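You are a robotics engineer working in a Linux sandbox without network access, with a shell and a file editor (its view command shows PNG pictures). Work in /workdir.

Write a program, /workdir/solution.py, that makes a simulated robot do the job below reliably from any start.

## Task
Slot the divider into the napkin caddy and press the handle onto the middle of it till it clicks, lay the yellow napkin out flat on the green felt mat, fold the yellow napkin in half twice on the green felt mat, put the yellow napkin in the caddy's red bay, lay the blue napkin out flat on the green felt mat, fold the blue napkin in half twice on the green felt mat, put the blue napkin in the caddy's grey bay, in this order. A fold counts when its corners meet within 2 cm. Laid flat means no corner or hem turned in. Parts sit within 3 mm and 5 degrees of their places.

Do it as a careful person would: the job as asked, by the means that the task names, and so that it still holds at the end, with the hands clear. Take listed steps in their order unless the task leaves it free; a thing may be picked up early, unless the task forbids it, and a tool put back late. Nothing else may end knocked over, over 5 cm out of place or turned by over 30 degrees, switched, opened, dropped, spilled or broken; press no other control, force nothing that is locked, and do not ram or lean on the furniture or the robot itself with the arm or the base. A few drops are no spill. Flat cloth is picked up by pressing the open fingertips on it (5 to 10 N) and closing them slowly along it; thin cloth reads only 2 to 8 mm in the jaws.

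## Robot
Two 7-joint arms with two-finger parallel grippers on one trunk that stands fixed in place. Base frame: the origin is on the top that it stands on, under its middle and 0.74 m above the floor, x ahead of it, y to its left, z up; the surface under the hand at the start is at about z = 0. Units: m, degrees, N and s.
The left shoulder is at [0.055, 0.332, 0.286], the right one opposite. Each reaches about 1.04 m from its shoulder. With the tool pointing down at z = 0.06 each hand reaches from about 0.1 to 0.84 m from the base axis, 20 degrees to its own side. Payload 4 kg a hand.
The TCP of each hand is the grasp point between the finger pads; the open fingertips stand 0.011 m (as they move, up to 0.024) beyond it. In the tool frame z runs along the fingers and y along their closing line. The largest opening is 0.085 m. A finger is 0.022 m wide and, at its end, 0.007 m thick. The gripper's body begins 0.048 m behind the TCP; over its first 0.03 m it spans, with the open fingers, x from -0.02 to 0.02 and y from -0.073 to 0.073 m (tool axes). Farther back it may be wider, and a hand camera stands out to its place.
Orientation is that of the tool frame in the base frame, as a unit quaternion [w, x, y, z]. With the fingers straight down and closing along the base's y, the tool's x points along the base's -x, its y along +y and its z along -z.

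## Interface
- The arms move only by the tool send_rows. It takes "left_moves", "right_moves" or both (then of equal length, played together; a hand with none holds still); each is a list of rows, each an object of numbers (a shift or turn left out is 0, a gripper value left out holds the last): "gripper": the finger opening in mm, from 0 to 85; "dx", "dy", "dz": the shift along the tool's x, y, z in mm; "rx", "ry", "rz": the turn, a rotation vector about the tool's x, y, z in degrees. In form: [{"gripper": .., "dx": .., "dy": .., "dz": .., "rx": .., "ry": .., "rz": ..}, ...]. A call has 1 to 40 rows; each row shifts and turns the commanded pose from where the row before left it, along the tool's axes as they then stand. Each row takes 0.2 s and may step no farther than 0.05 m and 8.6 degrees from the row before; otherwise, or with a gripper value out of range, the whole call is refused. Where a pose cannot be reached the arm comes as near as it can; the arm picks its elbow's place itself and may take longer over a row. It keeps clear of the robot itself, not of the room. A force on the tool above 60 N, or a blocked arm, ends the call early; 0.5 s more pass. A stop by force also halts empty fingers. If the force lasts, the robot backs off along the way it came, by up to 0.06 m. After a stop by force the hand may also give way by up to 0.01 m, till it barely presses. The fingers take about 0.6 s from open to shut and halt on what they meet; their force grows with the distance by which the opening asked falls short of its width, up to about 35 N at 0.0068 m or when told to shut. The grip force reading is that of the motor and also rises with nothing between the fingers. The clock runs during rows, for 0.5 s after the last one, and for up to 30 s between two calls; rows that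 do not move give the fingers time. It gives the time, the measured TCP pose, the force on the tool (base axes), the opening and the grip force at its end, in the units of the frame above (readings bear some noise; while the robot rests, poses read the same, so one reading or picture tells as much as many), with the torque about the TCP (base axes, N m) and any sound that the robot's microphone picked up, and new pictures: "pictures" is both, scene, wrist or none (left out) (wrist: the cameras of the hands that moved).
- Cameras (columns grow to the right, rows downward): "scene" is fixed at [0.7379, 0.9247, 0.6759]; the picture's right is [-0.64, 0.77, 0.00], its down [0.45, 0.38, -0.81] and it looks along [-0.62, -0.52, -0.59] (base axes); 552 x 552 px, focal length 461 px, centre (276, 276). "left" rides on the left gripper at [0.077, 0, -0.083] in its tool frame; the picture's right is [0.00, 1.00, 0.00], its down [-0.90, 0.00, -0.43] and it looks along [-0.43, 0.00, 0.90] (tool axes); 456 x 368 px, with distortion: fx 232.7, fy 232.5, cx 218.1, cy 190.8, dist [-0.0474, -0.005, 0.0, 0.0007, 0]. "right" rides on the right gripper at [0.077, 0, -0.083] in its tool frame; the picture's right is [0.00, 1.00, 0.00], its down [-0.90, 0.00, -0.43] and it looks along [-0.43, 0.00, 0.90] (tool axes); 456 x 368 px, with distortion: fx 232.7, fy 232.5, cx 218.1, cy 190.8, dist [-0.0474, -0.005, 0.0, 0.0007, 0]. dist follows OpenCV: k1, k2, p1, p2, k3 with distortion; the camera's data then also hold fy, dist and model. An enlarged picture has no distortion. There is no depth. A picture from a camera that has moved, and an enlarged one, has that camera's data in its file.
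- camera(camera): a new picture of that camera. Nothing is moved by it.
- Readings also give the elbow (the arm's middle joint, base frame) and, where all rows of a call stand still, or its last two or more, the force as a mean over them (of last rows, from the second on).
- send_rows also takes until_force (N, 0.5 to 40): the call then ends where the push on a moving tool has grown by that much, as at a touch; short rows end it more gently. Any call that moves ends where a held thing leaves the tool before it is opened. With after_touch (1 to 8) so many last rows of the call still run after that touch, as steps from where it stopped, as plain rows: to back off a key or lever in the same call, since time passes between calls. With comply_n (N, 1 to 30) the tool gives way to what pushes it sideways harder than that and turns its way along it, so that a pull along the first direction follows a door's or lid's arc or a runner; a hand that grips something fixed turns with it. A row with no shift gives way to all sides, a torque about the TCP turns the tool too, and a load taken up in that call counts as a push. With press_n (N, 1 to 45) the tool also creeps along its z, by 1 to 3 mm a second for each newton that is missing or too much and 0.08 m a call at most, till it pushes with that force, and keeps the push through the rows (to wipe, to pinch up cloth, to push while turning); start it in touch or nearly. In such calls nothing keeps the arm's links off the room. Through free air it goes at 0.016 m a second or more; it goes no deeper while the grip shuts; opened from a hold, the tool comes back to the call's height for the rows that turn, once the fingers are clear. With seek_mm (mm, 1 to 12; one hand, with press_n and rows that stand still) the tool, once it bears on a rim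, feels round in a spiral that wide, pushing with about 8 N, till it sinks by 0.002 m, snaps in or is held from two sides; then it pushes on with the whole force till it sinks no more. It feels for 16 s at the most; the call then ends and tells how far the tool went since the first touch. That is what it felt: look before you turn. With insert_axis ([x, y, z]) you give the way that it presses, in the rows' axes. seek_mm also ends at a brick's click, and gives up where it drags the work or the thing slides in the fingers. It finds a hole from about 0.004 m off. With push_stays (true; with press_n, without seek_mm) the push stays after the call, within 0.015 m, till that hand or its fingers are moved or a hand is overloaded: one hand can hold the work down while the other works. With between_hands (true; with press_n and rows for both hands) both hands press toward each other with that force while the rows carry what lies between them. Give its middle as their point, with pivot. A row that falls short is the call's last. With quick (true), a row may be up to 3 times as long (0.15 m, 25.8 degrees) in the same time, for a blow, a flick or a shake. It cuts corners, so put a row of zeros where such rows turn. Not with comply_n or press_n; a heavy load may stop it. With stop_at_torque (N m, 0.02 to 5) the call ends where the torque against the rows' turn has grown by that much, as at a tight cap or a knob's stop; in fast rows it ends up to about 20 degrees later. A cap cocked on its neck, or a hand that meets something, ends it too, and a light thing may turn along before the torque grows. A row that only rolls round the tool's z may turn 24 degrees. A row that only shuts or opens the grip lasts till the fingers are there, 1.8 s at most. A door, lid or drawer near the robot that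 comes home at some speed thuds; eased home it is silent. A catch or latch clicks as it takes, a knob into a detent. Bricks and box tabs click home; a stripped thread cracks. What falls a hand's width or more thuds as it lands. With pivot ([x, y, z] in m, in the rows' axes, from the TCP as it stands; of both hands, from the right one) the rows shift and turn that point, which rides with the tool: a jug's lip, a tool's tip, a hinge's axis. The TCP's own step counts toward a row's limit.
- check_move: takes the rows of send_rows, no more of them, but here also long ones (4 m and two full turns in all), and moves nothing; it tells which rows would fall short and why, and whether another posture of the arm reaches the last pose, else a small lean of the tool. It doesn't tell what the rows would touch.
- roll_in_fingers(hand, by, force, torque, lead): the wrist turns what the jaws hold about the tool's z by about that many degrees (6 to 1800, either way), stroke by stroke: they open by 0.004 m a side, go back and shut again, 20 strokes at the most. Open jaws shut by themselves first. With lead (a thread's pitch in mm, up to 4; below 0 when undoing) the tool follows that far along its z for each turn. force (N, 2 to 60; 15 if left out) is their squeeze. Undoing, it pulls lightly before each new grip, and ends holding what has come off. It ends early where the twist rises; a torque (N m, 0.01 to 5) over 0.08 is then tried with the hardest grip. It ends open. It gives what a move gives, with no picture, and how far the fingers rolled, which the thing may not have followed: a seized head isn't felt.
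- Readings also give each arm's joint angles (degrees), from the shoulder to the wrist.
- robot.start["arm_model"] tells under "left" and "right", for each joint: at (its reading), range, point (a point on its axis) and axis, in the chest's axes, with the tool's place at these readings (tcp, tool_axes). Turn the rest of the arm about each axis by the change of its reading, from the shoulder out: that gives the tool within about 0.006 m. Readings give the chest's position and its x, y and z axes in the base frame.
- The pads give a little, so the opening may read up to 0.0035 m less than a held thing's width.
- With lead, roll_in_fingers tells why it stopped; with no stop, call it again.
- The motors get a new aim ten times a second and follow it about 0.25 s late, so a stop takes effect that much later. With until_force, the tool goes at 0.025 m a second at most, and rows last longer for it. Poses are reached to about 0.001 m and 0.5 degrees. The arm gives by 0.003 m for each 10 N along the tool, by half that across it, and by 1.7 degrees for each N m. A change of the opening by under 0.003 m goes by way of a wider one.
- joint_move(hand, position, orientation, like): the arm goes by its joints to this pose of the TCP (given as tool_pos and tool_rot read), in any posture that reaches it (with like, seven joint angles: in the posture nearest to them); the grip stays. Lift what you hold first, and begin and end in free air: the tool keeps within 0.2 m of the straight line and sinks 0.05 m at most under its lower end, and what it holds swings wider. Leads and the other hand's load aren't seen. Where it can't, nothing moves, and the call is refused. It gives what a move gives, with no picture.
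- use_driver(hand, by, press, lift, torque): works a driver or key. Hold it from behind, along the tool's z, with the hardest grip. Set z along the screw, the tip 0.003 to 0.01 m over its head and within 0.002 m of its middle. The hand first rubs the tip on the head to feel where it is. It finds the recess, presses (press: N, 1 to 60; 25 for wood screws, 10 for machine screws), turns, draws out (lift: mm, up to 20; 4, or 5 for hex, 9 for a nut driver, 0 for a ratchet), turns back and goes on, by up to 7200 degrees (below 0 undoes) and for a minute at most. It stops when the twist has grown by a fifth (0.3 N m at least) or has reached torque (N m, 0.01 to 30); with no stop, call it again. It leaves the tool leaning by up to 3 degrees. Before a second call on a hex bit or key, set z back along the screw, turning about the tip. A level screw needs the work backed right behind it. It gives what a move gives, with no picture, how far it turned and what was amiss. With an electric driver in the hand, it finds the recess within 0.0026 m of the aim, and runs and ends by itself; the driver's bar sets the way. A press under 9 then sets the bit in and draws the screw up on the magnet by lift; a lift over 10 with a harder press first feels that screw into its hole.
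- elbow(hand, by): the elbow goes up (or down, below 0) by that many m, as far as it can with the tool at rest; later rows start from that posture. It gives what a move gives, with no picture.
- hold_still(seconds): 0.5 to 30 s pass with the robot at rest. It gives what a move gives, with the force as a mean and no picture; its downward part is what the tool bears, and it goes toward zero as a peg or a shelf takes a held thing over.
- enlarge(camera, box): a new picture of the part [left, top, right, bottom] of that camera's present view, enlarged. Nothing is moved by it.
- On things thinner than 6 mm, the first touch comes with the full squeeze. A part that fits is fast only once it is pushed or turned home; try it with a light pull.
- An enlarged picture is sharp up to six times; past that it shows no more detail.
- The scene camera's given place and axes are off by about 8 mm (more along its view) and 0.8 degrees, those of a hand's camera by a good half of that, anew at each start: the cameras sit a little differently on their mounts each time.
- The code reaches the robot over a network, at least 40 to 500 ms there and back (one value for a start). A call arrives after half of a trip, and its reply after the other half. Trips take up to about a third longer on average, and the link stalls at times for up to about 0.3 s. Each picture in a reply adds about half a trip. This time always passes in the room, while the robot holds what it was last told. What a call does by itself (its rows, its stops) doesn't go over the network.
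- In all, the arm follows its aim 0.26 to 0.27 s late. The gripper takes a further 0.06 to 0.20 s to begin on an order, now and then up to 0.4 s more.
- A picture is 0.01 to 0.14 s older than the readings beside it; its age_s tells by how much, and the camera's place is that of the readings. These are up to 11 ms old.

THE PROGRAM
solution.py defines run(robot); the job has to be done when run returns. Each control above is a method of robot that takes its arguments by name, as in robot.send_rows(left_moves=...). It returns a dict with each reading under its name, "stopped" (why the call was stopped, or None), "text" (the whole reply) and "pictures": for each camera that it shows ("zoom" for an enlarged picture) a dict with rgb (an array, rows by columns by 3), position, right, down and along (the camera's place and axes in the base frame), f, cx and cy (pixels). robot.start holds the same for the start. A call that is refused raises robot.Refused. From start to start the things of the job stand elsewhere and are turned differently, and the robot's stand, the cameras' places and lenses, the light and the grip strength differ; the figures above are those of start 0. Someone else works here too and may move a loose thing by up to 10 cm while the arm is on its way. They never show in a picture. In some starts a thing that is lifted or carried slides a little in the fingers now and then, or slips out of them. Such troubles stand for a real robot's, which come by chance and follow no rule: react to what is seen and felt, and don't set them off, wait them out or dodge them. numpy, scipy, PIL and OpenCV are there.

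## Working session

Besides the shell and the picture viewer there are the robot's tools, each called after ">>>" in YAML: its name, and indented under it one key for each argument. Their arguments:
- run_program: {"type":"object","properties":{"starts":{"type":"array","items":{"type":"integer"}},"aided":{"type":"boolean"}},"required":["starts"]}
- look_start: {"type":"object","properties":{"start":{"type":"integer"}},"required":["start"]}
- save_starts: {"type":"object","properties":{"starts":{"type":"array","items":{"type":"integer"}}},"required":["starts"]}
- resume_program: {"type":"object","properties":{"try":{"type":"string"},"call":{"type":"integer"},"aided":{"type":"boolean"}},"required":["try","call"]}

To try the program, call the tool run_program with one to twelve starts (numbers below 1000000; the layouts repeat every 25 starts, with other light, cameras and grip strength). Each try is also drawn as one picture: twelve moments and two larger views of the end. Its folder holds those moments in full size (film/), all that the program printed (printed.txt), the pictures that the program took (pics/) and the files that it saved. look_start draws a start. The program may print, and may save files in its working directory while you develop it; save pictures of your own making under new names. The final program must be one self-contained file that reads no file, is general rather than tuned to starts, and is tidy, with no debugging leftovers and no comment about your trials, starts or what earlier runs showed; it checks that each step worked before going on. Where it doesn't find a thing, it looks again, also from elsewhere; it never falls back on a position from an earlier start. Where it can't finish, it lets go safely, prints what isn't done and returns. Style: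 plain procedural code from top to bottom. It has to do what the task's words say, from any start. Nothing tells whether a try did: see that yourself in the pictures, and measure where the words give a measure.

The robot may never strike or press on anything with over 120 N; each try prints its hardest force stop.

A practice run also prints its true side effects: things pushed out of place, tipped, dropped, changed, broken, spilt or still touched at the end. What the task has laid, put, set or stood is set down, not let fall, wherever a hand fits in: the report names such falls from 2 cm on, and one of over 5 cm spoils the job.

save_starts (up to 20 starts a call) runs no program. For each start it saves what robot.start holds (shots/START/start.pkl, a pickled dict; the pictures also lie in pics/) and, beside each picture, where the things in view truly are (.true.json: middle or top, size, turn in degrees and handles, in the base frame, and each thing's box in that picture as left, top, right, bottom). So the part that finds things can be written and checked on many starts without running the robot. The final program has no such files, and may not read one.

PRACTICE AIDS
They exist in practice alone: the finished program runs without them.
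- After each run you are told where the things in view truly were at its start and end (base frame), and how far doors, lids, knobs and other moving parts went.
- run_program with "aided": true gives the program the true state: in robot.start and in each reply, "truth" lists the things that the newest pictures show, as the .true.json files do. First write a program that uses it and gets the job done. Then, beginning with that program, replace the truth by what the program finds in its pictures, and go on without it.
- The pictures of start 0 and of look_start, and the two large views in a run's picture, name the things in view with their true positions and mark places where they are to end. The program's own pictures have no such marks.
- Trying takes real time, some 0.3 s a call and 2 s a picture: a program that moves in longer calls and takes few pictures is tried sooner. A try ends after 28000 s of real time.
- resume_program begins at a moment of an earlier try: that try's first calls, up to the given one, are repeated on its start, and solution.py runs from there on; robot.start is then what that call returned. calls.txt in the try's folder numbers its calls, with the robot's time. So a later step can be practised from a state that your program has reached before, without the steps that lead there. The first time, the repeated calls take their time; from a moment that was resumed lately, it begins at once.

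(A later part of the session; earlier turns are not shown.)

```bash
cd /workdir; wc -l src/*.py; cat src/70_fold.py src/80_run.py src/90_dev.py
```

```text
   408 src/10_core.py
   255 src/20_vision.py
   136 src/30_survey.py
   334 src/40_caddy.py
   120 src/50_cloth.py
   304 src/60_spread.py
   255 src/70_fold.py
   110 src/80_run.py
   112 src/90_dev.py
   121 src/xlib.py
  2155 total
# ---------------------------------------------------------------- folding

# How a napkin that hangs by its middle line is laid down: the fingertips' way from where its hems end up, and their height.
FOLDING_ARC = [(-0.06, 0.125), (0, 0.107), (0.05, 0.082), (0.09, 0.045), (0.116, 0.014), (0.14, 0.014), (0.14, 0.07)]
# How a folded napkin is drawn into its bay and left: the fingertips' way from the bay's middle, their height, and the fingers' pitch.
STOWING_ARC = [(-0.125, 0.205, 0), (-0.125, 0.132, 0), (-0.05, 0.101, 10), (0.014, 0.055, 20), (0.029, 0.018, 20), (0.036, 0.05, 12), (0.036, 0.12, 0)]
# How far a folded napkin has to jut out over the table's edge for a finger to get under it, and how far that finger keeps from the edge.
OVERHANG, CLAMP_GAP = 0.027, 0.004
# A folded napkin is carried this far off its middle, toward its four loose corners, so that they flop over less.
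OFF_MIDDLE = 0.01


def planned(*request):
    cost, ways = fit_ways(*request)
    dev_log("plan", sys._getframe(1).f_code.co_name, cost, *[np.round(np.array(w)[[0, -1], 3:]).astype(int).tolist() for w in (ways or {}).values()])  # DEV
    if cost > 100:
        raise Setback("the napkin or its place is out of reach")
    return ways


def do_cheapest(plans):
    cost, act = min(plans, key=lambda plan: plan[0])
    dev_log("plan", "cheapest", cost)  # DEV
    if cost > 100:
        raise Setback("the napkin is out of reach")
    return act()


def rectangle_of(napkin, course):
    """The middle, heading and half sizes (along and across that heading) of the rectangle that fits the outline."""
    line = napkin["outline"][::2]
    middle, _, angle = cv2.minAreaRect((line * 1000).astype(np.float32))
    middle, course = np.array(middle) / 1000, course + wrap(angle - course, 90)

    def misses(x):
        return (np.abs((line - x[:2]) @ turn("z", 500 * x[2])[:2, :2]) - x[3:]).max(1)

    half = np.abs((line - middle) @ turn("z", course)[:2, :2]).max(0)
    x = least_squares(misses, np.r_[middle, course / 500, half], loss="soft_l1", f_scale=0.002).x
    return x[:2], 500 * x[2], x[3:]


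def stripe_shift(napkin, square):
    """How far the flat napkin's stripes are off its middle, along x and y."""
    steps = np.arange(-0.125, 0.1251, CELL)
    axes = turn("z", heading(square[0] - square[2]) - 45)[:2, :2].T
    paleness = value_at(napkin, "paleness", square.mean(0) + np.stack(np.meshgrid(steps, steps), -1) @ axes)
    return STRIPES_OFF * np.sign([paleness.mean(axis) @ np.sin(2 * np.pi * steps / STRIPE_PITCH) for axis in (0, 1)])


def folds_of(napkin):
    """How many times the napkin is folded, going by its size alone."""
    half = rectangle_of(napkin, 0)[2]
    return sum(folds for folds in (1, 2) if np.abs(2 * half - (SIDE / folds, SIDE / 2)).max() < 0.02)


def loose_corner(napkin, course, end):
    """A folded napkin's corner on the left, ahead (end 1) or behind (end -1), its outward axes, and where layers end in these axes.

    First comes the top layer, as its stripes tell, then those that stick out farthest.
    """
    middle, course, half = rectangle_of(napkin, course)
    axes = turn("z", course)[:2, :2].T * [[end], [1]]
    corner, insets = middle + half @ axes, np.arange(0.022, 0.07, CELL)
    line, strip = (napkin["outline"] - corner) @ axes.T, np.stack(np.meshgrid(insets, np.arange(0.012, 0.034, CELL)), -1)
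    stripes = [insets[ndimage.gaussian_filter1d(value_at(napkin, "paleness", corner - cells @ axes).mean(0), 2).argmax()]
               for cells in (strip, strip[..., ::-1])]
    top = FIRST_STRIPE + STATE["stripes"][::-1] * (-end, 1) - stripes
    return corner, axes, np.array([top, line[np.argmax(line @ (1, 0.4))], line[np.argmax(line @ (0.4, 1))]])


def lies_folded(napkin, folds, course, leeway):
    """Whether the napkin is folded so many times, edge on edge. Its loose corners lie to the left, looking along course."""
    middle, course, half = rectangle_of(napkin, course)
    corners = middle + (half * CORNERS) @ turn("z", course)[:2, :2].T
    gap = np.linalg.norm(np.linspace(corners, np.roll(corners, -1, 0), 12).reshape(-1, 1, 2) - napkin["outline"], axis=2).min(1).max()
    layers = loose_corner(napkin, course, (-1) ** folds)[2]
    spread = pdist(layers).max()
    dev_log("NOTE", "r", *(2000 * half).round().astype(int), "g%d" % (1000 * gap), "s%d" % (1000 * spread), "b%d" % (-1000 * layers[0, 0]))  # DEV
    if folds == 1:
        # A top layer that lies back at this end is hidden by the second fold, and slips back farther.
        return (gap < 0.016 and spread < 0.018 and -layers[0, 0] < 0.004 + leeway
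                and np.all(np.abs(2 * half - (SIDE - 0.004, SIDE / 2 - 0.005)) < (0.012, 0.0065)))
    return gap < 0.0095 + leeway / 2 and spread < 0.015 + leeway and np.abs(2 * half - SIDE / 2 + 0.001).max() < 0.0075


def unfold(napkin, folds):
    """Open an untidy fold by the top layer's loose corners. Gives the napkin's middle and the way it trails."""
    ahead, behind = (np.minimum(corner + (np.minimum(layers[0], 0) - (0.022, 0.029)) @ axes, (STATE["front"] - 0.016, np.inf))
                     for corner, axes, layers in (loose_corner(napkin, 0, end) for end in (1, -1)))
    dev_napkin("pick", napkin, DEV["colour"], [ahead, behind], []); dev_log("NOTE", "U")  # DEV
    if folds == 1:
        return do_cheapest([plan_pair(points, napkin["middle"], 0, False) for points in ([ahead, behind], [behind, ahead])])
    return do_cheapest([plan_trail(hand, {"grasp": ahead, "inward": toward(225)}) for hand in HANDS])


def first_fold(square):
    """Lift the flat napkin by its middle line and lay it down doubled, so that one end juts out over the table's edge."""
    # The upper layer runs ahead a little as it is laid, so the fold is set off toward it.
    middle, line = square.mean(0) - (0.0022, 0), heading(square[0] - square[3])
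    hem = np.array([STATE["front"] + OVERHANG - 0.003 - SIDE / 2, STATE["mat"][0][1] - 0.032])
    places = [(middle, z, line, 0) for z in (MAT_TOP, 0.07, 0.15)] + [((middle + hem) / 2 + (0, 0.025), 0.155, 45, 12)]
    places += [(hem - (0, ahead), z, 0, np.interp(ahead, (0, 0.1), (25, 0))) for ahead, z in FOLDING_ARC]
    wanted = {hand: [stance(xy + sign * (SIDE / 2 - (0.021 if i else 0.019)) * toward(yaw), z, yaw, (0, lean))
                     for i, (xy, z, yaw, lean) in enumerate(places)] for hand, sign in zip(HANDS, (1, -1))}
    ways = planned(wanted, [(0, 15, 0), (5, 15, 10)] + [(10, 20, 20)] * 5 + [(8, 20, 15), (5, 20, 10), (8, 20, 10), (8, 20, 15)])
    pinch(ways, 50)
    move(stages(ways, 1, 5), step=0.02, settle=4)
    check_hold(HANDS)
    move(stages(ways, 5, -2), step=0.015)
    check_hold(HANDS)
    let_go(stages(ways, -2))
    return hem - (0, 0.066)


def by_lower_tip(xy, z, pitch, mm):
    """The stance of a hand that is pitched toward -x and open by so many mm, with its lower fingertip at a given place."""
    lower = stance(xy, z, 90, (-pitch, 0))
    return drawn_back(lower - np.r_[pose_of(lower)[1][:, 1], 0, 0, 0] * mm / 2000, -0.013 * (mm / 85) ** 2)


def lift_from_edge(y, lift, flips=(0, 180)):
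    """Reach under the part that juts out, so as to take all its layers as they lie, and lift it through these places (x, z, pitch).

    Gives the thickness of what the fingers took.
    """
    wanted = [by_lower_tip((STATE["front"] + x, y), z, pitch, mm) for x, z, pitch, mm in (
        (0.055, 0.05, 40, 80), (0.05, -0.04, 45, 80), (CLAMP_GAP, -0.04, 50, 80), (CLAMP_GAP, 0.005, 50, 80), (CLAMP_GAP, 0.007, 45, 0))]
    wanted += [by_lower_tip((x, y), z, pitch, 0) for x, z, pitch in lift]
    ways = planned({"left": wanted}, [(0, 0, 0)] * 5 + [(0, 5, 5)] * len(lift), flips)
    travel({"left": ways["left"][0], "right": REST["right"]}, grip=80, settle=0)
    move(stages(ways, 1, 4), step=0.012)
    move(stages(ways, 4, 5), step=0.005, grip=(80, 0), settle=3)
    dev_log("NOTE", "W", opening("left")); dev_snap("shut", [STATE["front"], y, 0], 0.09)  # DEV
    check_hold(ways)
    thickness = opening("left")
    move(stages(ways, 5), step=0.018, settle=4)
    check_hold(ways)
    return thickness


def front_end(colour, expected):
    """The napkin's end toward the table's edge (x near its loose corners, y at its middle), as the scene camera sees it past the hand."""
    napkin = napkin_in(close_up("scene", square_round(expected - (0.03, 0), 0.11, 0)), colour, expected, 0.15, MAT_TOP + 0.003,
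                       square_round(expected - (0.03, 0), 0.095, 0))
    dev_napkin("half", napkin, colour, tips=[]); dev_truth(colour + " napkin", "HALF")  # DEV
    if napkin is not None:
        line = napkin["outline"]
        x = np.percentile(np.r_[0, line[np.abs(line[:, 1] - expected[1] - 0.032) < 0.016, 0]], 80)
        sides = line[np.abs(line[:, 0] - x + 0.025) < 0.01, 1]
        seen = np.array([x, (sides.max(initial=-1) + sides.min(initial=1)) / 2])
        dev_log("NOTE", "end", *(1000 * (seen - expected)).astype(int), int(1000 * np.ptp(sides)))  # DEV
        return np.where(np.abs(seen - expected) < (0.06, 0.025), seen, expected)
    return expected


def second_fold(colour, napkin):
    """Lift the doubled napkin by the end that juts out, lay its other half on the mat, and bring the held end back over it."""
    def ways_along(arc, slacks):
        wanted = [by_lower_tip(end - (back, 0), z, pitch, mm) + (0, 0, 0, twist, 0, 0) for back, z, pitch, mm, twist in arc]
        return planned({"left": wanted}, slacks, [180 * (present("left")[3] < 0)])

    middle, _, half = rectangle_of(napkin, 0)
    end, front = np.array([STATE["mat"][0][0] + 0.163, middle[1]]), STATE["front"]
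    depth = middle[0] - half[0] + SIDE + 0.003 - front - CLAMP_GAP
    hang = SIDE - depth
    dev_log("NOTE", "depth", int(1000 * depth))  # DEV
    lift_from_edge(middle[1], [(front + 0.02, 0.06, 45), (front + 0.02, 0.16, 30)])
    # The loose end is lowered past the table's edge and drawn up over it, so that its two layers land flat and together.
    edge = end[0] - front
    arc = [(edge - 0.03, hang + 0.025, 0, 0, 0), (edge - 0.035, hang - 0.06, 0, 0, 20), (edge + 0.03, hang - 0.062, 8, 0, 20),
           (edge + 0.11, hang - 0.093, 18, 0, 10), (0.164, hang - 0.118, 25, 0, 0)]
    ways = ways_along(arc, [(0, 5, 5)] * 5)
    move(stages(ways, 0, 1), step=0.025, settle=4)
    move(stages(ways, 1), step=0.015)
    check_hold(ways)
    end = front_end(colour, end + 0.005) + (-0.0035, 0.003)
    arc = [(0.145, 0.1, 25, 0, 0), (0.085, 0.085, 30, 0, 0), (depth + 0.012, 0.04, 40, 0, 0), (depth, 0.016, 45, 0, 0),
           (depth, 0.016, 45, 24, 0), (-0.02, 0.015, 45, 24, 0), (-0.03, 0.06, 45, 24, 0)]
    ways = ways_along(arc, [(0, 5, 5)] * 3 + [(0, 0, 0)] * 4)
    move(stages(ways, 0, 4), step=0.015)
    check_hold(ways)
    move(stages(ways, 4, 5), step=0.005, grip=(0, 24))
    move(stages(ways, 5), step=0.015, settle=0)
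    return end - (0.066, 0)


# ---------------------------------------------------------------- stowing

def push_to_edge(colour, napkin):
    """Push the folded napkin by its fold till its open end juts out over the table's edge. Gives the middle of that end."""
    middle, course, half = rectangle_of(napkin, 0)
    goal = np.array([STATE["front"] + OVERHANG + 0.005, middle[1]])
    start, end = middle - (half[0] + 0.01) * toward(course), goal - (2 * half[0], 0)
    stops = ((start, MAT_TOP, course), (start, 0.06, course), (end, MAT_TOP, 0))
    way = planned({"left": [stance(xy, z, yaw, -20 * toward(yaw)) for xy, z, yaw in stops]}, [(0, 5, 0)] * 3)["left"]
    touch_down({"left": way}, 70, 4)
    move({"left": [present("left", way[0][3]) + way[2] - way[0]]}, step=0.007, press_n=4)
    dev_log("NOTE", "ov", *dev_overhang(colour))  # DEV
    for least, less in ((0.004, 0), (0.009, 0.003), (0.011, 0.003), (0.011, 0.003)):
        short = (goal - front_end(colour, goal - (0.01, 0)))[0]
        if short < least:
            break
        shift(["left"], (min(short, 0.016) - less, 0, 0), step=0.005, press_n=4)
    dev_snap("pushed", np.r_[STATE["front"] - 0.03, middle[1], 0.0], 0.1)  # DEV
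    move({"left": [present("left") + np.r_[-back, 0, up, 0, 0, 0] for back, up in ((0.005, 0.003), (0.03, 0.006), (0.03, 0.06))]}, step=0.015)
    dev_log("NOTE", "PU", dev_pairs(colour)[-1], "ov", *dev_overhang(colour))  # DEV
    return front_end(colour, goal)


def bay_of(colour):
    """The middle of a napkin's bay, and the heading along the divider that leads away from the robot."""
    middle, axes = STATE["caddy"]
    return middle[:2] + (1 if colour == "yellow" else -1) * BAY_MIDDLE * axes[:2, 0], heading(axes[:, 1]) % 180


def plan_stowing(colour, flips):
    """Held off its middle the napkin hangs askew, and so it is drawn askew."""
    bay, course = bay_of(colour)
    wanted = [stance(bay + s * toward(course) + np.interp(s, (-0.125, 0.029), (0.002, OFF_MIDDLE)) * toward(course + 90),
                     z, course + 90, -pitch * toward(course)) for s, z, pitch in STOWING_ARC]
    return planned({"left": wanted}, [(5, 10, 16)] * 3 + [(0, 6, 10)] * 4, flips)


def stow(colour, napkin):
    """Lift the folded napkin by its open end, draw it in over the caddy's rim and lay it on the bay's floor, the same side up."""
    above = plan_stowing(colour, (0, 180))["left"][0]
    flips = [180 * (abs(wrap(above[3])) < 90)]
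    lift = [(STATE["front"] - back, z, pitch) for back, z, pitch in ((0.015, 0.05, 40), (0.06, 0.1, 15), (0.09, 0.13, 0), (0.1, 0.19, 0))]
    if lift_from_edge(push_to_edge(colour, napkin)[1] + OFF_MIDDLE, lift, flips) < 0.00255:
        raise Setback("the fingers have missed a layer")
    travel({"left": above}, step=0.025, settle=4)
    dev_snap("hang", present("left")[:3] - 0.07 * UP, 0.13); dev_log("NOTE", "H", dev_pairs(colour)[-1], opening("left")); dev_mark("hang")  # DEV
    check_hold(["left"])
    refind_caddy([close_up("scene", corners_of(STATE["caddy"], CADDY_HALF + 0.03)), snapshot("left")])
    ways = plan_stowing(colour, flips)
    move(stages(ways, 0, -2), step=0.015)
    dev_snap("laid", np.r_[bay_of(colour)[0], 0.02], 0.12); dev_log("NOTE", "L", dev_pairs(colour)[-1])  # DEV
    check_hold(ways)
    let_go(stages(ways, -2))


def look_into_bay(colour):
    """What lies of the napkin on its bay's floor, or None."""
    bay = bay_of(colour)[0]
    floor = corners_of((np.r_[bay, FLOOR], STATE["caddy"][1]), np.array([BAY_HALF - 0.002, BAY_HALF - 0.002, 0]))
    look_down("left", bay, 0.32)
    return napkin_in(close_up("left", square_round(bay, 0.1, FLOOR)), colour, bay, 0.2, FLOOR + 0.004, floor)


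def fetch_back(napkin):
    """Take a napkin that lies untidily in its bay out again. Gives its middle and the way it trails."""
    return do_cheapest([plan_trail("left", {"grasp": napkin["middle"], "inward": toward(yaw)}) for yaw in (0, -90, 180)])


# ---------------------------------------------------------------- the job

def clear_hands():
    """Set down over the table what the hands hold, let go of it, lift them, and untwist an arm that has strayed from its posture."""
    holding = [hand for hand in HANDS if STATE["grip"][hand] == 0 and opening(hand) > 0.0005]
    back = max([0] + [present(hand)[0] - STATE["mat"][0][0] - 0.1 for hand in holding if present(hand)[2] > 0.05])
    if back > 0 and STATE["fitted"] == 2:
        play({hand: track_through([present(hand), present(hand) - [back, 0, 0, 0, 0, 0]]) for hand in HANDS}, step=0.02)
    if holding:
        play({hand: track_through([present(hand), at_height(present(hand), min(0.015, present(hand)[2]))]) for hand in holding},
             step=0.005, until_force=6)
    for hand in HANDS:
        if STATE["grip"][hand] == 0:
            set_grip([hand], min(85, 1000 * opening(hand) + 25))
    play({hand: track_through([present(hand), at_height(present(hand), max(0.16, present(hand)[2]))]) for hand in HANDS}, step=0.02)
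    for hand, sign in zip(HANDS, (-1, 1)):
        angles, (pos, rot) = STATE["reply"][hand + "_joint angles"], pose_of(REST[hand])
        if angles[1] < -5 or abs(angles[2]) > 75:
            like = np.insert(joints_at(hand, (pos, rot)), 2, 0) * [sign, 1, sign, 1, sign, 1, sign]
            STATE["reply"] = STATE["robot"].joint_move(hand=hand, position=pos.tolist(), like=like.tolist(),
                                                       orientation=np.roll(Rotation.from_matrix(rot).as_quat(), 1).tolist())
            STATE["aim"][hand] = measured(hand)


def attempt(step, *arguments):
    """What a step gives, or None if it meets a setback; then the hands let go."""
    try:
        return step(*arguments)
    except (Setback, STATE["robot"].Refused) as setback:
        dev_error()  # DEV
        print("Setback:", setback)
    for _ in range(3):
        try:
            clear_hands()
            break
        except (Setback, STATE["robot"].Refused) as setback:
            dev_error()  # DEV
            print("Setback while letting go:", setback)
    return None


def succeeds(step, *arguments):
    """Try a step a few times, each time from a new look."""
    return any(attempt(lambda: step(*arguments) or True) for _ in range(5))


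def advance(colour, memory):
    """Look at a napkin and do what comes next for it. Gives True once it lies folded in its bay.

    Its stage is the last step that was begun: 0 laying out, 1 and 2 the folds, 3 stowing.
    A fold that looks doubtful is made again; the more often that has been done, the smaller the margin asked of it.
    """
    DEV["colour"] = colour  # DEV
    leeway = np.interp(memory["rounds"], (2, 6), (0, 0.004))
    if memory["stage"] == 3:
        napkin = look_into_bay(colour)
        dev_bay(colour, napkin)  # DEV
        if napkin is not None and lies_folded(napkin, 2, bay_of(colour)[1], leeway + 0.0005):
            return True
        memory["near"], memory["trailed"] = (None, None) if napkin is None else fetch_back(napkin)
        memory["stage"] = 2
    near, memory["near"] = memory["near"], None
    napkin = look_at_napkin(colour, near)
    memory["near"] = napkin["middle"]
    dev_look(colour, napkin, memory)  # DEV
    folds = folds_of(napkin)
    if not 0 < folds <= memory["stage"]:
        memory["stage"] = 0
        square = flatten_once(napkin, memory)
        if square is not None:
            STATE["stripes"] = stripe_shift(napkin, square)
            memory.update(stage=1, slides=0, rounds=memory["rounds"] + 1)
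            memory["near"] = first_fold(square)
    elif not lies_folded(napkin, folds, 0, leeway) or (folds == 1 and napkin["outline"][:, 0].max() < STATE["front"] + 0.01):
        memory["stage"] = 0
        memory["near"], memory["trailed"] = unfold(napkin, folds)
    elif folds == 1:
        memory["stage"] = 2
        memory["near"] = second_fold(colour, napkin)
    else:
        memory["stage"] = 3
        stow(colour, napkin)
    return False


def fold_and_stow(colour):
    """Work on a napkin till it is done, or till the moves run out or keep failing."""
    memory = {"stage": 0, "near": None, "trailed": None, "tried": [], "slides": 0, "lifts": 0, "rounds": 0}
    memory = STATE.setdefault("memory " + colour, memory)  # DEV
    outcomes = []
    while not any(outcomes) and len(outcomes) < 80 and outcomes[-7:] != [None] * 7:
        outcomes.append(attempt(advance, colour, memory))
    return any(outcomes)


def run(robot):
    begin(robot)
    steps = [("find the mat and the caddy", succeeds, survey), ("slot in the divider", succeeds, slot_divider),
             ("press on the handle", succeeds, press_handle)]
    steps += [(f"lay out, fold and stow the {colour} napkin", fold_and_stow, colour) for colour in NAPKINS]
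    for i, (_, do, what) in enumerate(steps):
        if not do(what):
            print("Not done:", "; ".join(name for name, _, _ in steps[i:]))
            break
        dev_mark("step%d" % i)  # DEV
    else:
        print("The caddy is assembled and both napkins lie folded in their bays.")
    attempt(travel, REST)


# ---------------------------------------------------------------- DEV
import pickle, os, time, traceback, sys
np.set_printoptions(precision=4, suppress=True, linewidth=220)
DEV = {"n": 0, "calls": 0, "truth": {}, "t0": time.time()}
def dev_log(*a):
    if DEV.get("offline"):
        if DEV["offline"] > 1: print(*a)
        return
    with open("log.txt", "a") as f: print("[%d %.0fs]" % (DEV["calls"], STATE["reply"]["t"]), *[round(float(x), 4) if isinstance(x, (float, np.floating)) else x for x in a], file=f)
def dev_view(view):
    DEV["n"] += 1
    view["id"] = "%03d_%s_%s" % (DEV["calls"], view["camera"], sys._getframe(2).f_code.co_name)
    view["truth"] = dict(DEV["truth"]); view["mat"] = STATE.get("mat"); view["caddy"] = STATE.get("caddy")
    os.makedirs("v", exist_ok=True)
    pickle.dump(view, open("v/%s.pkl" % view["id"], "wb"))
def dev_img(name, rgb):
    if DEV.get("offline"): DEV["img"] = rgb; return
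    os.makedirs("d", exist_ok=True)
    cv2.imwrite("d/%03d_%s.png" % (DEV["calls"], name), np.clip(rgb, 0, 255).astype(np.uint8)[:, :, ::-1])
def dev_snap(name, p, half=0.2, camera="scene"):
    p = np.r_[p, 0][:3]
    v = close_up(camera, [p + half * np.array(d) for d in np.r_[np.eye(3), -np.eye(3)]])
    im = v["rgb"].copy()
    for n, t in DEV["truth"].items():
        if n.endswith("napkin"):
            for i, u in enumerate(project(v, t["own_corners"]).astype(int)):
                cv2.circle(im, tuple(map(int, u)), 3, (255, 0, 0), 1); cv2.putText(im, str(i), (int(u[0]) + 4, int(u[1]) - 4), 0, 0.45, (255, 0, 0))
    dev_img(name, im)
def dev_truth(name, tag=""):
    t = DEV["truth"].get(name)
    if t:
        dev_log("TRUTH", tag, name, *[t[k] for k in ("own_corners", "lies_open", "top_z", "centre", "yaw", "tilt") if k in t])
    return t
def dev_mark(tag):
    dev_log("MARK", tag, "real", round(time.time() - DEV["t0"]))
    pickle.dump({k: v for k, v in STATE.items() if k != "robot"}, open("state_%03d.pkl" % DEV["calls"], "wb"))
class DevRobot:
    def __init__(self, robot):
        self.r = robot; self.start = robot.start; self.Refused = robot.Refused
        DEV["truth"].update({t["name"]: t for t in robot.start.get("truth", [])})
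    def __getattr__(self, name):
        def call(**kw):
            if time.time() - DEV["t0"] > DEV.get("cap", 1300): raise TimeoutError
            r = getattr(self.r, name)(**kw); DEV["calls"] += 1
            DEV["truth"].update({t["name"]: t for t in r.get("truth", [])})
            if "t" in r:
                hs = [h for h in HANDS if h + "_moves" in kw or kw.get("hand") == h]
                st = [f.name for f in traceback.extract_stack()[:-1] if f.filename.endswith("solution.py") and f.name not in ("send", "play", "run")]
                extra = {k: r[k] for k in r if not k.startswith(("left_", "right_", "chest", "stopped")) and "allow" not in k and k not in ("text", "t", "truth", "pictures")}
                with open("calls.log", "a") as f:
                    print(DEV["calls"], r["t"], ">".join(st[-3:]), [len(v) for k, v in kw.items() if k.endswith("moves")][:1], {k: v for k, v in kw.items() if not k.endswith("moves")} or "",
                          *["%s %s w%.1f F%s j%d/%d" % (h[0].upper(), ",".join("%.1f" % (1000 * x) for x in r[h + "_tool_pos"]), ",".join("%.1f" % x for x in r[h + "_contact_force"]) and 1000 * r[h + "_grip_width"], ",".join("%.1f" % x for x in r[h + "_contact_force"]), r[h + "_joint angles"][1], r[h + "_joint angles"][2]) for h in hs], (r["stopped"] or "")[:110], extra or "", file=f)
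            return r
        return call
def dev_resume(robot):
    """Restore the state that was saved at the moment this run resumes from."""
    import glob
    if robot.start.get("t", 1) == 0: return False
    for f in sorted(glob.glob("/workdir/runs/*/state_*.pkl"), reverse=True):
        s = pickle.load(open(f, "rb"))
        if -0.3 < robot.start["t"] - s["reply"]["t"] < 6 and all(np.allclose(s["reply"][h + "_joint angles"], robot.start[h + "_joint angles"], atol=0.8) for h in HANDS):
            STATE.update(s); STATE.setdefault("front", s["mat"][0][0] + 0.223); STATE.update(robot=robot, reply=robot.start); DEV["calls"] = int(f[-7:-4]); dev_log("RESUMED", f); return True
    raise SystemExit("no state %s" % {k: v for k, v in robot.start.items() if k == "t" or "joint" in k})
def dev_napkin(name, nap, colour, picks=(), tips=None, truth=None):
    im = np.clip(nap["rgb"] * 1.4, 0, 255).astype(np.uint8).copy()
    px = lambda p: tuple(int(v) for v in cell_of(nap, np.asarray(p)[:2]))
    for p in nap["outline"][::4]: im[px(p)[::-1]] = (255, 255, 255)
    for t in tips if tips is not None else tips_of(nap):
        cv2.circle(im, px(t["at"]), 2, (0, 255, 255), 1)
        cv2.putText(im, "%d" % (100 * t["score"] if "score" in t else t["angle"]), px(t["at"] - 0.018 * t["inward"] + [-0.008, 0.004]), 0, 0.38, (0, 255, 255))
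    t = (truth or DEV["truth"]).get(colour + " napkin")
    for i, c in enumerate(t["own_corners"] if t else []):
        cv2.circle(im, px(c), 4, (255, 0, 0), 1); cv2.putText(im, str(i), px(np.array(c) + [0.005, -0.003, 0]), 0, 0.45, (255, 0, 0))
    for p in picks: cv2.drawMarker(im, px(p), (255, 0, 255), cv2.MARKER_TILTED_CROSS, 8, 2)
    c = np.clip(cell_of(nap, (nap["outline"].min(0) + nap["outline"].max(0)) / 2), 200, max(200, len(im) - 200))
    dev_img(name, im[c[1] - 200:c[1] + 200, c[0] - 200:c[0] + 200])
def dev_tips(tag, hands=HANDS, half=0.05):
    for h in hands:
        p, r = measured(h); dev_snap(tag + h[0], p + 0.024 * r[:, 2] + 0.015 * r[:, 0], half, h)
def dev_fit(name, views, pose, share):
    dev_log("fit", name, pose[0], round(heading(pose[1][:, 0]), 2), "tilt", round(np.degrees(pose[1][2, 0]), 2), round(share, 2))
    for j, v in enumerate(views):
        im = np.clip(v["rgb"] * 1.3, 0, 255).astype(np.uint8)
        for (i, w, line, sights, count), miss in zip(*DEV["seen"]):
            if w is v:
                a, b = project(v, pose[0] + line @ pose[1].T)
                for u in (a, b): cv2.circle(im, tuple(int(round(x)) for x in u), 2, (0, 128, 255), 1)
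                for u, m in zip(project(v, v["pos"] + sights @ v["axes"]), miss):
                    cv2.circle(im, tuple(int(round(x)) for x in u), 1, (0, 255, 0) if abs(m) < 1.2 else (255, 0, 255), -1)
        dev_img("fit%s%d" % (name, j), im)
def dev_error():
    e = sys.exc_info()
    dev_log("ERROR", repr(e[1]), " > ".join("%s:%d" % (f.name, f.lineno) for f in traceback.extract_tb(e[2])[-5:]))
def dev_pairs(colour):
    if colour + " napkin" not in DEV["truth"]: return [0] * 6
    c = np.array(dev_truth(colour + " napkin")["own_corners"]); return sorted(int(1000 * np.linalg.norm(c[i] - c[j])) for i in range(4) for j in range(i))
def dev_look(colour, napkin, memory):
    p = dev_pairs(colour); dev_mark("look")
    if memory["stage"]:
        dev_log("NOTE", "F%d@%d" % (memory["stage"], DEV["calls"]), *(p[:2] if memory["stage"] == 1 else p[-1:])); dev_napkin("fold%d" % memory["stage"], napkin, colour, tips=[])
    if STATE["reply"]["t"] > DEV.get("until", 1e9) + 100 * bool(memory["stage"]): raise TimeoutError
def dev_bay(colour, napkin):
    if napkin is not None: dev_napkin("bay", napkin, colour, tips=[])
    dev_log("NOTE", "BAY", dev_pairs(colour)[-1]); dev_mark("look")
job = run
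def dev_overhang(colour):
    if colour + " napkin" not in DEV["truth"]: return []
    snapshot("scene"); return (1000 * (np.array(DEV["truth"][colour + " napkin"]["own_corners"])[:, 0] - STATE["front"])).astype(int)
def dev_corners(tag):
    if DEV["colour"] + " napkin" not in DEV["truth"]: return
    dev_snap("lay" + tag, [STATE["front"] - 0.03, STATE["mat"][0][1] - 0.09, 0], 0.1); c = np.array(DEV["truth"][DEV["colour"] + " napkin"]["own_corners"])
    dev_log("NOTE", tag, *["%d:%d,%d" % (i, *(1000 * (p[:2] - [STATE["front"], STATE["mat"][0][1] - 0.032]))) for i, p in enumerate(c)])
```

```bash
cd /workdir; cat src/60_spread.py
```

```text
# ---------------------------------------------------------------- laying a napkin out flat

PINCH_MM = 44
LAYING_SLACK = [(18, 22, 22)] * 4 + [(18, 22, 18)] * 2


def stages(ways, first, last=None):
    return {hand: way[first:last] for hand, way in ways.items()}


def press_down(hands, press):
    for _ in range(5):
        send({hand: [{"dz": 0.0}] * 3 for hand in hands}, press_n=press)
        if all(STATE["reply"][hand + "_contact_force"][2] > 0.6 * press for hand in hands):
            return
    raise Setback("the fingertips felt no table")


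def touch_down(ways, width, press):
    """Come down from the second stance of each way to the first, and press there; a hand without a way keeps aside."""
    travel({hand: ways[hand][1] if hand in ways else REST[hand] for hand in HANDS}, grip=width, settle=0)
    move({hand: [way[0] + np.r_[up * UP, 0, 0, 0] for up in (0.03, 0.003)] for hand, way in ways.items()}, step=0.02, settle=1)
    press_down(ways, press)


def check_hold(hands):
    for hand in hands:
        if not 0.0006 < opening(hand) < 0.02:
            raise Setback(f"the {hand} hand has no cloth")


def pinch(ways, width=PINCH_MM):
    """Press the open fingertips on the cloth and shut them along it; a hand that gets too little tries again, wider and harder."""
    def shut(hands, mm, press):
        rows = [{"gripper": float(left)} for left in np.linspace(mm, 0, round(mm / 12) + 1)[1:]] + [{"dz": 0.0}]
        if send(dict.fromkeys(hands, rows), press_n=press):
            send(dict.fromkeys(hands, rows[-2:]), press_n=press)

    touch_down(ways, width, 6)
    shut(ways, width, 6)
    empty = [hand for hand in ways if opening(hand) < 0.0014]
    if empty:
        dev_log("NOTE", "again", *[opening(h) for h in empty])  # DEV
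        set_grip(empty, 10, 0)
        shift(empty, 0.015 * UP, step=0.005, grip=(10, width + 12))
        move({hand: [ways[hand][0] + np.r_[0.002 * UP, 0, 0, 0]] for hand in empty}, step=0.005, settle=1)
        press_down(empty, 9)
        shut(empty, width + 12, 9)
    check_hold(ways)


def let_go(ways, width=28):
    """Open a little and leave the cloth by these ways."""
    set_grip(ways, width)
    move(ways, step=0.018, settle=0)


def flat_middle():
    """Where the flat napkin's middle belongs: on the mat, and with its corners clear of the left column."""
    mat, column = STATE["mat"][0], STATE["shoulder"]["left"]
    return np.array([max(mat[0] + 0.015, column[0] + 0.19), np.clip(column[1] + 0.058, mat[1] - 0.033, mat[1])])


def laying_stances(span, way, skew, yaws):
    """Both hands' stances from holding the cloth up to leaving it, drawn along x (way: +1 or -1) over the mat."""
    mat, home = STATE["mat"][0], flat_middle()
    depth = np.interp(span, (0.25, 0.3), (0.25, 0.22))
    if way < 0:
        start, end, low = STATE["front"] + 0.032, max(home[0] - 0.105, mat[0] + 0.165 - depth), depth - 0.03
    else:
        start, end, low = home[0] - 0.095, STATE["front"] - 0.021, depth - 0.002
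    y = home[1] - 0.005 - max(0, 0.122 - span / 2)
    path = ((start, depth + 0.04), (start, low), ((start + end) / 2, low / 2 + 0.015 * way), (end - way * 0.04, 0.03), (end, 0.012), (end + 0.005, 0.08))
    return {hand: [stance((x + max(0, sign * skew), y + sign * np.sqrt(span ** 2 - skew ** 2) / 2), z, yaws[hand]) for x, z in path]
            for hand, sign in (("left", 1), ("right", -1))}


def plan_pair(points, body, skew, flawed):
    """The ways on which two hands pinch these points (left, right), lift the napkin and lay it down; skew sets the left ahead.

    A flawed napkin is turned over, so that what was tucked under comes to lie on top.
    """
    line, middle = points[0] - points[1], np.mean(points, 0)
    swing, span = wrap(90 - np.degrees(skew / 0.3) - heading(line)), np.linalg.norm(line) - 0.012
    if abs(swing) > 115 or span < 0.09:
        return np.inf, None
    by_front = (body - middle) @ toward(heading(line) - 90) < 0
    way = 1 if skew == 0 and by_front != flawed else -1
    wanted = laying_stances(span, way, skew, dict.fromkeys(HANDS, heading(line) + swing))
    hang = (wanted["left"][0] + wanted["right"][0])[:2] / 2
    for hand, point, sign in zip(HANDS, points, (1, -1)):
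        wanted[hand][:0] = [stance(point, MAT_TOP, heading(line))] + [
            stance(middle + k * (hang - middle) + sign * span / 2 * toward(heading(line) + k * swing), z, heading(line) + k * swing)
            for k, z in ((0, 0.09), (0.45, 0.24))]
    cost, ways = fit_ways(wanted, [(10, 18, 0), (12, 20, 10), (18, 22, 22)] + LAYING_SLACK)
    return cost + abs(swing) / 60, lambda: spread_by_pair(ways, way, skew, flawed)


def spread_by_pair(ways, way, skew, tug):
    """Lift the napkin by two points, draw it taut (with a tug, to free a caught hem) and lay it down. Gives its middle and the way it trails."""
    pinch(ways)
    move(stages(ways, 1, 4), step=0.03)
    check_hold(HANDS)
    line = (present("left") - present("right"))[:3]
    slack = (0.3 if skew or tug else 0.245) - np.linalg.norm(line)
    if slack > 0.02 and abs(force_on("left")[1] - force_on("right")[1]) < 3:
        shift(["left"], slack * unit(line), step=0.0025, until_force=4.5 if tug else 2, settle=0)
        span = np.linalg.norm((present("left") - present("right"))[:3]) - 0.008
        ways = fit_ways(laying_stances(span, way, skew, {hand: ways[hand][3][3] for hand in HANDS}), LAYING_SLACK, (0,))[1] or ways
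    dev_snap("hang", np.r_[(ways["left"][-6] + ways["right"][-6])[:2] / 2, 0.16], 0.2)  # DEV
    check_hold(HANDS)
    move(stages(ways, -6, -1), step=0.025)
    check_hold(HANDS)
    let_go(stages(ways, -1))
    return (ways["left"][-2] + ways["right"][-2])[:2] / 2 - (0.11 * way, 0), np.array([-way, 0])


def plan_trail(hand, tip):
    """The way on which one hand lifts the napkin clear by a tip and trails it out."""
    grasp, mat, sign = stance(tip["grasp"], MAT_TOP, heading(tip["inward"])), STATE["mat"][0], 1 if hand == "left" else -1
    end = np.array([mat[0] / 2 + 0.19, mat[1] - 0.07 + sign * 0.2])
    twist = np.clip(wrap(-90 * sign - grasp[3]), -70, 70)
    wanted = [grasp, at_height(grasp, 0.12)] + [stance(end - (0, sign * back), z, grasp[3] + twist)
                                                for back, z in ((0.2, 0.36), (0.4, 0.36), (0.21, 0.17), (0.05, 0.025), (0, 0.012), (0, 0.08))]
    cost, ways = fit_ways({hand: wanted}, [(20, 20, 0), (25, 20, 20)] + [(40, 30, 30)] * 3 + [(40, 20, 20)] * 3)
    return cost, lambda: trail(ways, end, np.array([0, -sign]))


def trail(ways, end, back):
    """Gives the napkin's middle and the way it trails."""
    pinch(ways)
    move(stages(ways, 1, 4), step=0.035, settle=3)
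    check_hold(ways)
    move(stages(ways, 4, -1), step=0.03)
    check_hold(ways)
    let_go(stages(ways, -1))
    return end + 0.17 * back, back


def moves_for(napkin, tips, spot, tangled):
    """The moves that may open the napkin further: their worth, the points they pinch, and their planners.

    Trailed by any tip, a heap ends in one of its own corners. Laid down by the far end and a point
    beside that corner, it shows a whole hem in one layer. Laid down by that hem, it lies open.
    Where a spot is given, the hem that is nearest to it is worth most. A tangle is pulled apart by its ends.
    """
    line, body, moves = napkin["outline"], napkin["middle"], []

    def pair(worth, a, b, skew):
        flawed = tangled or spot is not None
        worth *= 1 if spot is None else np.interp(np.linalg.norm((a + b) / 2 - spot), (0.06, 0.2), (5, 1))
        moves.append((worth, [a, b], [lambda: plan_pair([a, b], body, skew, flawed), lambda: plan_pair([b, a], body, -skew, flawed)]))

    for tip in tips:
        moves.append((0.2 * tip["score"], [tip["grasp"]], [lambda hand=hand, tip=tip: plan_trail(hand, tip) for hand in HANDS]))
        far = max(tips, key=lambda other: np.linalg.norm(other["at"] - tip["at"]))
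        axis = far["at"] - tip["at"]
        pair(tangled * np.interp(np.linalg.norm(axis), (0.15, 0.26), (0.2, 0.25)), tip["grasp"], far["grasp"], 0.04)
        for side in (1, -1):
            beside = line[(tip["index"] + side * 75) % len(line)]
            aside = abs((beside - tip["at"]) @ toward(heading(axis) + 90))
            worth = tip["score"] * np.interp(np.linalg.norm(axis), (0.26, 0.31), (0, 1)) * np.interp(aside, (0.015, 0.06), (0.2, 0.35))
            worth *= napkin["area"] < 0.8 * SIDE ** 2
            pair(worth, beside + 0.016 * inward_at(napkin, beside) + 0.008 * unit(axis), far["grasp"], 0.06)
        for other in tips:
            hem, chord = np.roll(line, -tip["index"], 0)[:(other["index"] - tip["index"]) % len(line)], other["at"] - tip["at"]
            worth = np.interp(np.linalg.norm(chord), (0.205, 0.255, 0.283, 0.3), (0, 1, 1, 0))
            worth *= np.interp(np.abs((hem - tip["at"]) @ toward(heading(chord) + 90)).max(initial=0), (0.018, 0.04), (1, 0))
            worth *= np.interp([tip["angle"], other["angle"]], (52, 74, 115, 150), (0, 1, 1, 0.5)).prod()
            pair(1.3 * worth * np.sqrt(tip["score"] * other["score"]), tip["grasp"], other["grasp"], 0)
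    return moves


def open_up(napkin, memory, spot):
    """Make the most promising move that is within reach."""
    tips = tips_of(napkin)
    if tips and memory["trailed"] is not None:
        max(tips, key=lambda tip: tip["at"] @ memory["trailed"])["score"] = 1.0
    for tip in tips:
        inside = np.minimum(tip["grasp"], (STATE["front"] - 0.015, np.inf))
        if tip["grasp"][0] - inside[0] < 0.02 and value_at(napkin, "mask", inside):
            tip["grasp"] = inside

    def free(point):
        return (clearance(np.r_[point, 0]) > 0.035 and point[0] < STATE["front"] - 0.013
                and np.linalg.norm(napkin["others"] - point, axis=1).min(initial=1) > 0.033)

    def repeats(points):
        return sum(len(tried) == len(points) and np.abs(np.subtract(tried, points)).max() < 0.025 for tried in memory["tried"][-3:])

    tangled = [len(points) for points in memory["tried"][-2:]] == [1, 1] and np.ptp(napkin["outline"], axis=0).max() < 0.28
    moves = [(worth * 0.4 ** repeats(points), points, planners)
             for worth, points, planners in moves_for(napkin, tips, spot, tangled) if worth > 0 and all(map(free, points))]
    for worth, points, planners in sorted(moves, key=lambda entry: -entry[0])[:14]:
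        cost, act = min((planner() for planner in planners), key=lambda plan: plan[0])
        dev_log("choice", worth, points, cost)  # DEV
        if cost < 60:
            dev_napkin("pick", napkin, DEV["colour"], points, tips)  # DEV
            memory["tried"].append(points)
            near, trailed = act()
            memory.update(near=near, trailed=trailed, slides=0)
            return
    raise Setback("no tip of the napkin is within reach")


def square_round_napkin(napkin):
    """The square, maybe a little skew, that the napkin would fill if it lay flat, and how far and where the cloth falls short of it.

    Its corners go anticlockwise from the one ahead on the left.
    """
    line = napkin["outline"][::4]

    def axes_of(x):
        return toward(500 * x[2:] + (0, 90)).T

    def misses(x):
        beyond = np.abs((line - x[:2]) @ np.linalg.inv(axes_of(x))).max(1) - SIDE / 2
        return np.r_[beyond, np.repeat(np.maximum(beyond, 0), 3), np.repeat(max(abs(x[2] - x[3]) - 0.006, 0), len(line))]

    middle, _, angle = cv2.minAreaRect((line * 1000).astype(np.float32))
    x = least_squares(misses, np.r_[np.array(middle) / 1000, [wrap(angle, 90) / 500] * 2], loss="soft_l1", f_scale=0.002).x
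    square = x[:2] + SIDE / 2 * CORNERS @ axes_of(x)
    rim = np.linspace(square, np.roll(square, -1, 0), 20).reshape(-1, 2)
    gaps = np.linalg.norm(rim[:, None] - np.r_[napkin["outline"], napkin["others"]], axis=2).min(1)
    bare = (gaps > 0.7 * gaps.max()) & (np.linalg.norm(rim - rim[gaps.argmax()], axis=1) < 0.08)
    return square, gaps.max(), rim[bare].mean(0)


def plan_slide(paths, yaws):
    stops = ((0, 0.06), (0, MAT_TOP), (1, MAT_TOP), (1, 0.06))
    return min((fit_ways({hand: [stance(path[i], z, yaw) for i, z in stops] for hand, path in paths.items()}, [(40, 20, 15)] * 4)
                for yaw in yaws), key=lambda plan: plan[0])


def slide(plans, press, holding=None):
    """Press the fingertips down and draw them along the table, by the cheapest of these plans; one hand may be holding still."""
    cost, ways = min(plans, key=lambda plan: plan[0])
    dev_log("slide", cost, press)  # DEV
    if ways is None:
        raise Setback("that part of the napkin is out of reach")
    touch_down({hand: way[1::-1] for hand, way in ways.items()}, 0, press)
    if holding:
        send({holding: [{"dz": 0.0}] * 4}, press_n=3 * press, push_stays=True)
    move({hand: [present(hand, way[1][3]) + way[2] - way[1]] for hand, way in ways.items() if hand != holding},
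         step=0.007, press_n=press, settle=0)
    move(stages(ways, 3), step=0.02, settle=0)


def well_inside(napkin, point):
    """The place nearest to a point where the shut fingertips stand wholly on the cloth and over the table."""
    inner = cv2.erode(napkin["mask"].astype(np.uint8), cv2.getStructuringElement(cv2.MORPH_ELLIPSE, (37, 27)))
    inner = napkin["origin"] + CELL * np.argwhere(inner)[:, ::-1]
    inner = inner[inner[:, 0] < STATE["front"] - 0.018]
    return inner[np.linalg.norm(inner - point, axis=1).argmin()]


def stroke_out(napkin, bare):
    """Hold the napkin down with one hand, and with the other stroke a turned-in flap out toward the place that it leaves bare."""
    crease = napkin["outline"][np.linalg.norm(napkin["outline"] - bare, axis=1).argmin()]
    out = -inward_at(napkin, crease)
    path = crease - (0.008 + 0.5 * np.linalg.norm(bare - crease)) * out, bare + 0.025 * out
    hand, sign = ("left", 1) if bare[1] > napkin["middle"][1] else ("right", -1)
    hold = well_inside(napkin, crease - 0.07 * out - (0, sign * 0.16))
    dev_napkin("stroke", napkin, DEV["colour"], [*path, hold], [])  # DEV
    slide([plan_slide({hand: path, OTHER[hand]: (hold, hold)}, heading(out) + np.array([90, 0]))], 3, OTHER[hand])


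def smooth(napkin, square):
    """Draw the napkin to or fro by two corners, spreading them: wrinkles come out, and what is tucked under rolls out behind."""
    home = flat_middle()
    stops = {-1: home[0] - SIDE / 2 + 0.016, 1: STATE["front"] - 0.018}
    way = 1 if square[:, 0].mean() < (stops[1] + stops[-1]) / 2 else -1
    starts = [well_inside(napkin, square[np.argmax(square @ (way, sign))]) for sign in (1, -1)]
    span = np.linalg.norm(starts[0] - starts[1])
    span += np.clip(0.6 * (SIDE - 0.023 - span), 0, 0.03)
    dev_napkin("slide", napkin, DEV["colour"], [*square, *starts], [])  # DEV
    side = home[1] - SIDE / 2 + 0.013
    slide([plan_slide({"left": (starts[0], (stops[way], side + span)), "right": (starts[1], (stops[way], side))}, (0, 90))], 3.5)


def flatten_once(napkin, memory):
    """Give the napkin's corners if it lies flat on the mat, or else make one move toward that."""
    square, gap, bare = square_round_napkin(napkin)
    share = napkin["area"] / SIDE ** 2
    dev_log("share", share, "gap", gap, "off", beyond_mat(square).max(), "whole", napkin["whole"])  # DEV
    slides, on_mat = memory["slides"], beyond_mat(square).max() < 0.012
    if gap < np.interp(slides, (1, 4), (0.007, 0.009)) and share > 0.93 and on_mat and slides:
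        dev_napkin("flat", napkin, DEV["colour"], square, [])  # DEV
        return square
    if gap > 0.075 or share < 0.62 or slides >= (6 if gap < 0.012 else 5 if gap < 0.045 else 3) + (not on_mat):
        # A flaw that sliding has not cured is lifted by the hem beside it and by the hem across from it, in turn.
        beside = 2 * square.mean(0) - bare if memory["lifts"] % 2 else bare
        memory["lifts"] += slides > 0
        open_up(napkin, memory, beside if slides and share > 0.78 else None)
        return None
    memory.update(slides=slides + 1, trailed=None, near=flat_middle() + (0.02, 0))
    if slides in (2, 3) and 0.009 < gap < 0.045 and flat_middle()[0] - SIDE / 2 + 0.012 < bare[0] < STATE["front"] - 0.016:
        memory["slides"] = 4
        stroke_out(napkin, bare)
    else:
        smooth(napkin, square)
    return None
```

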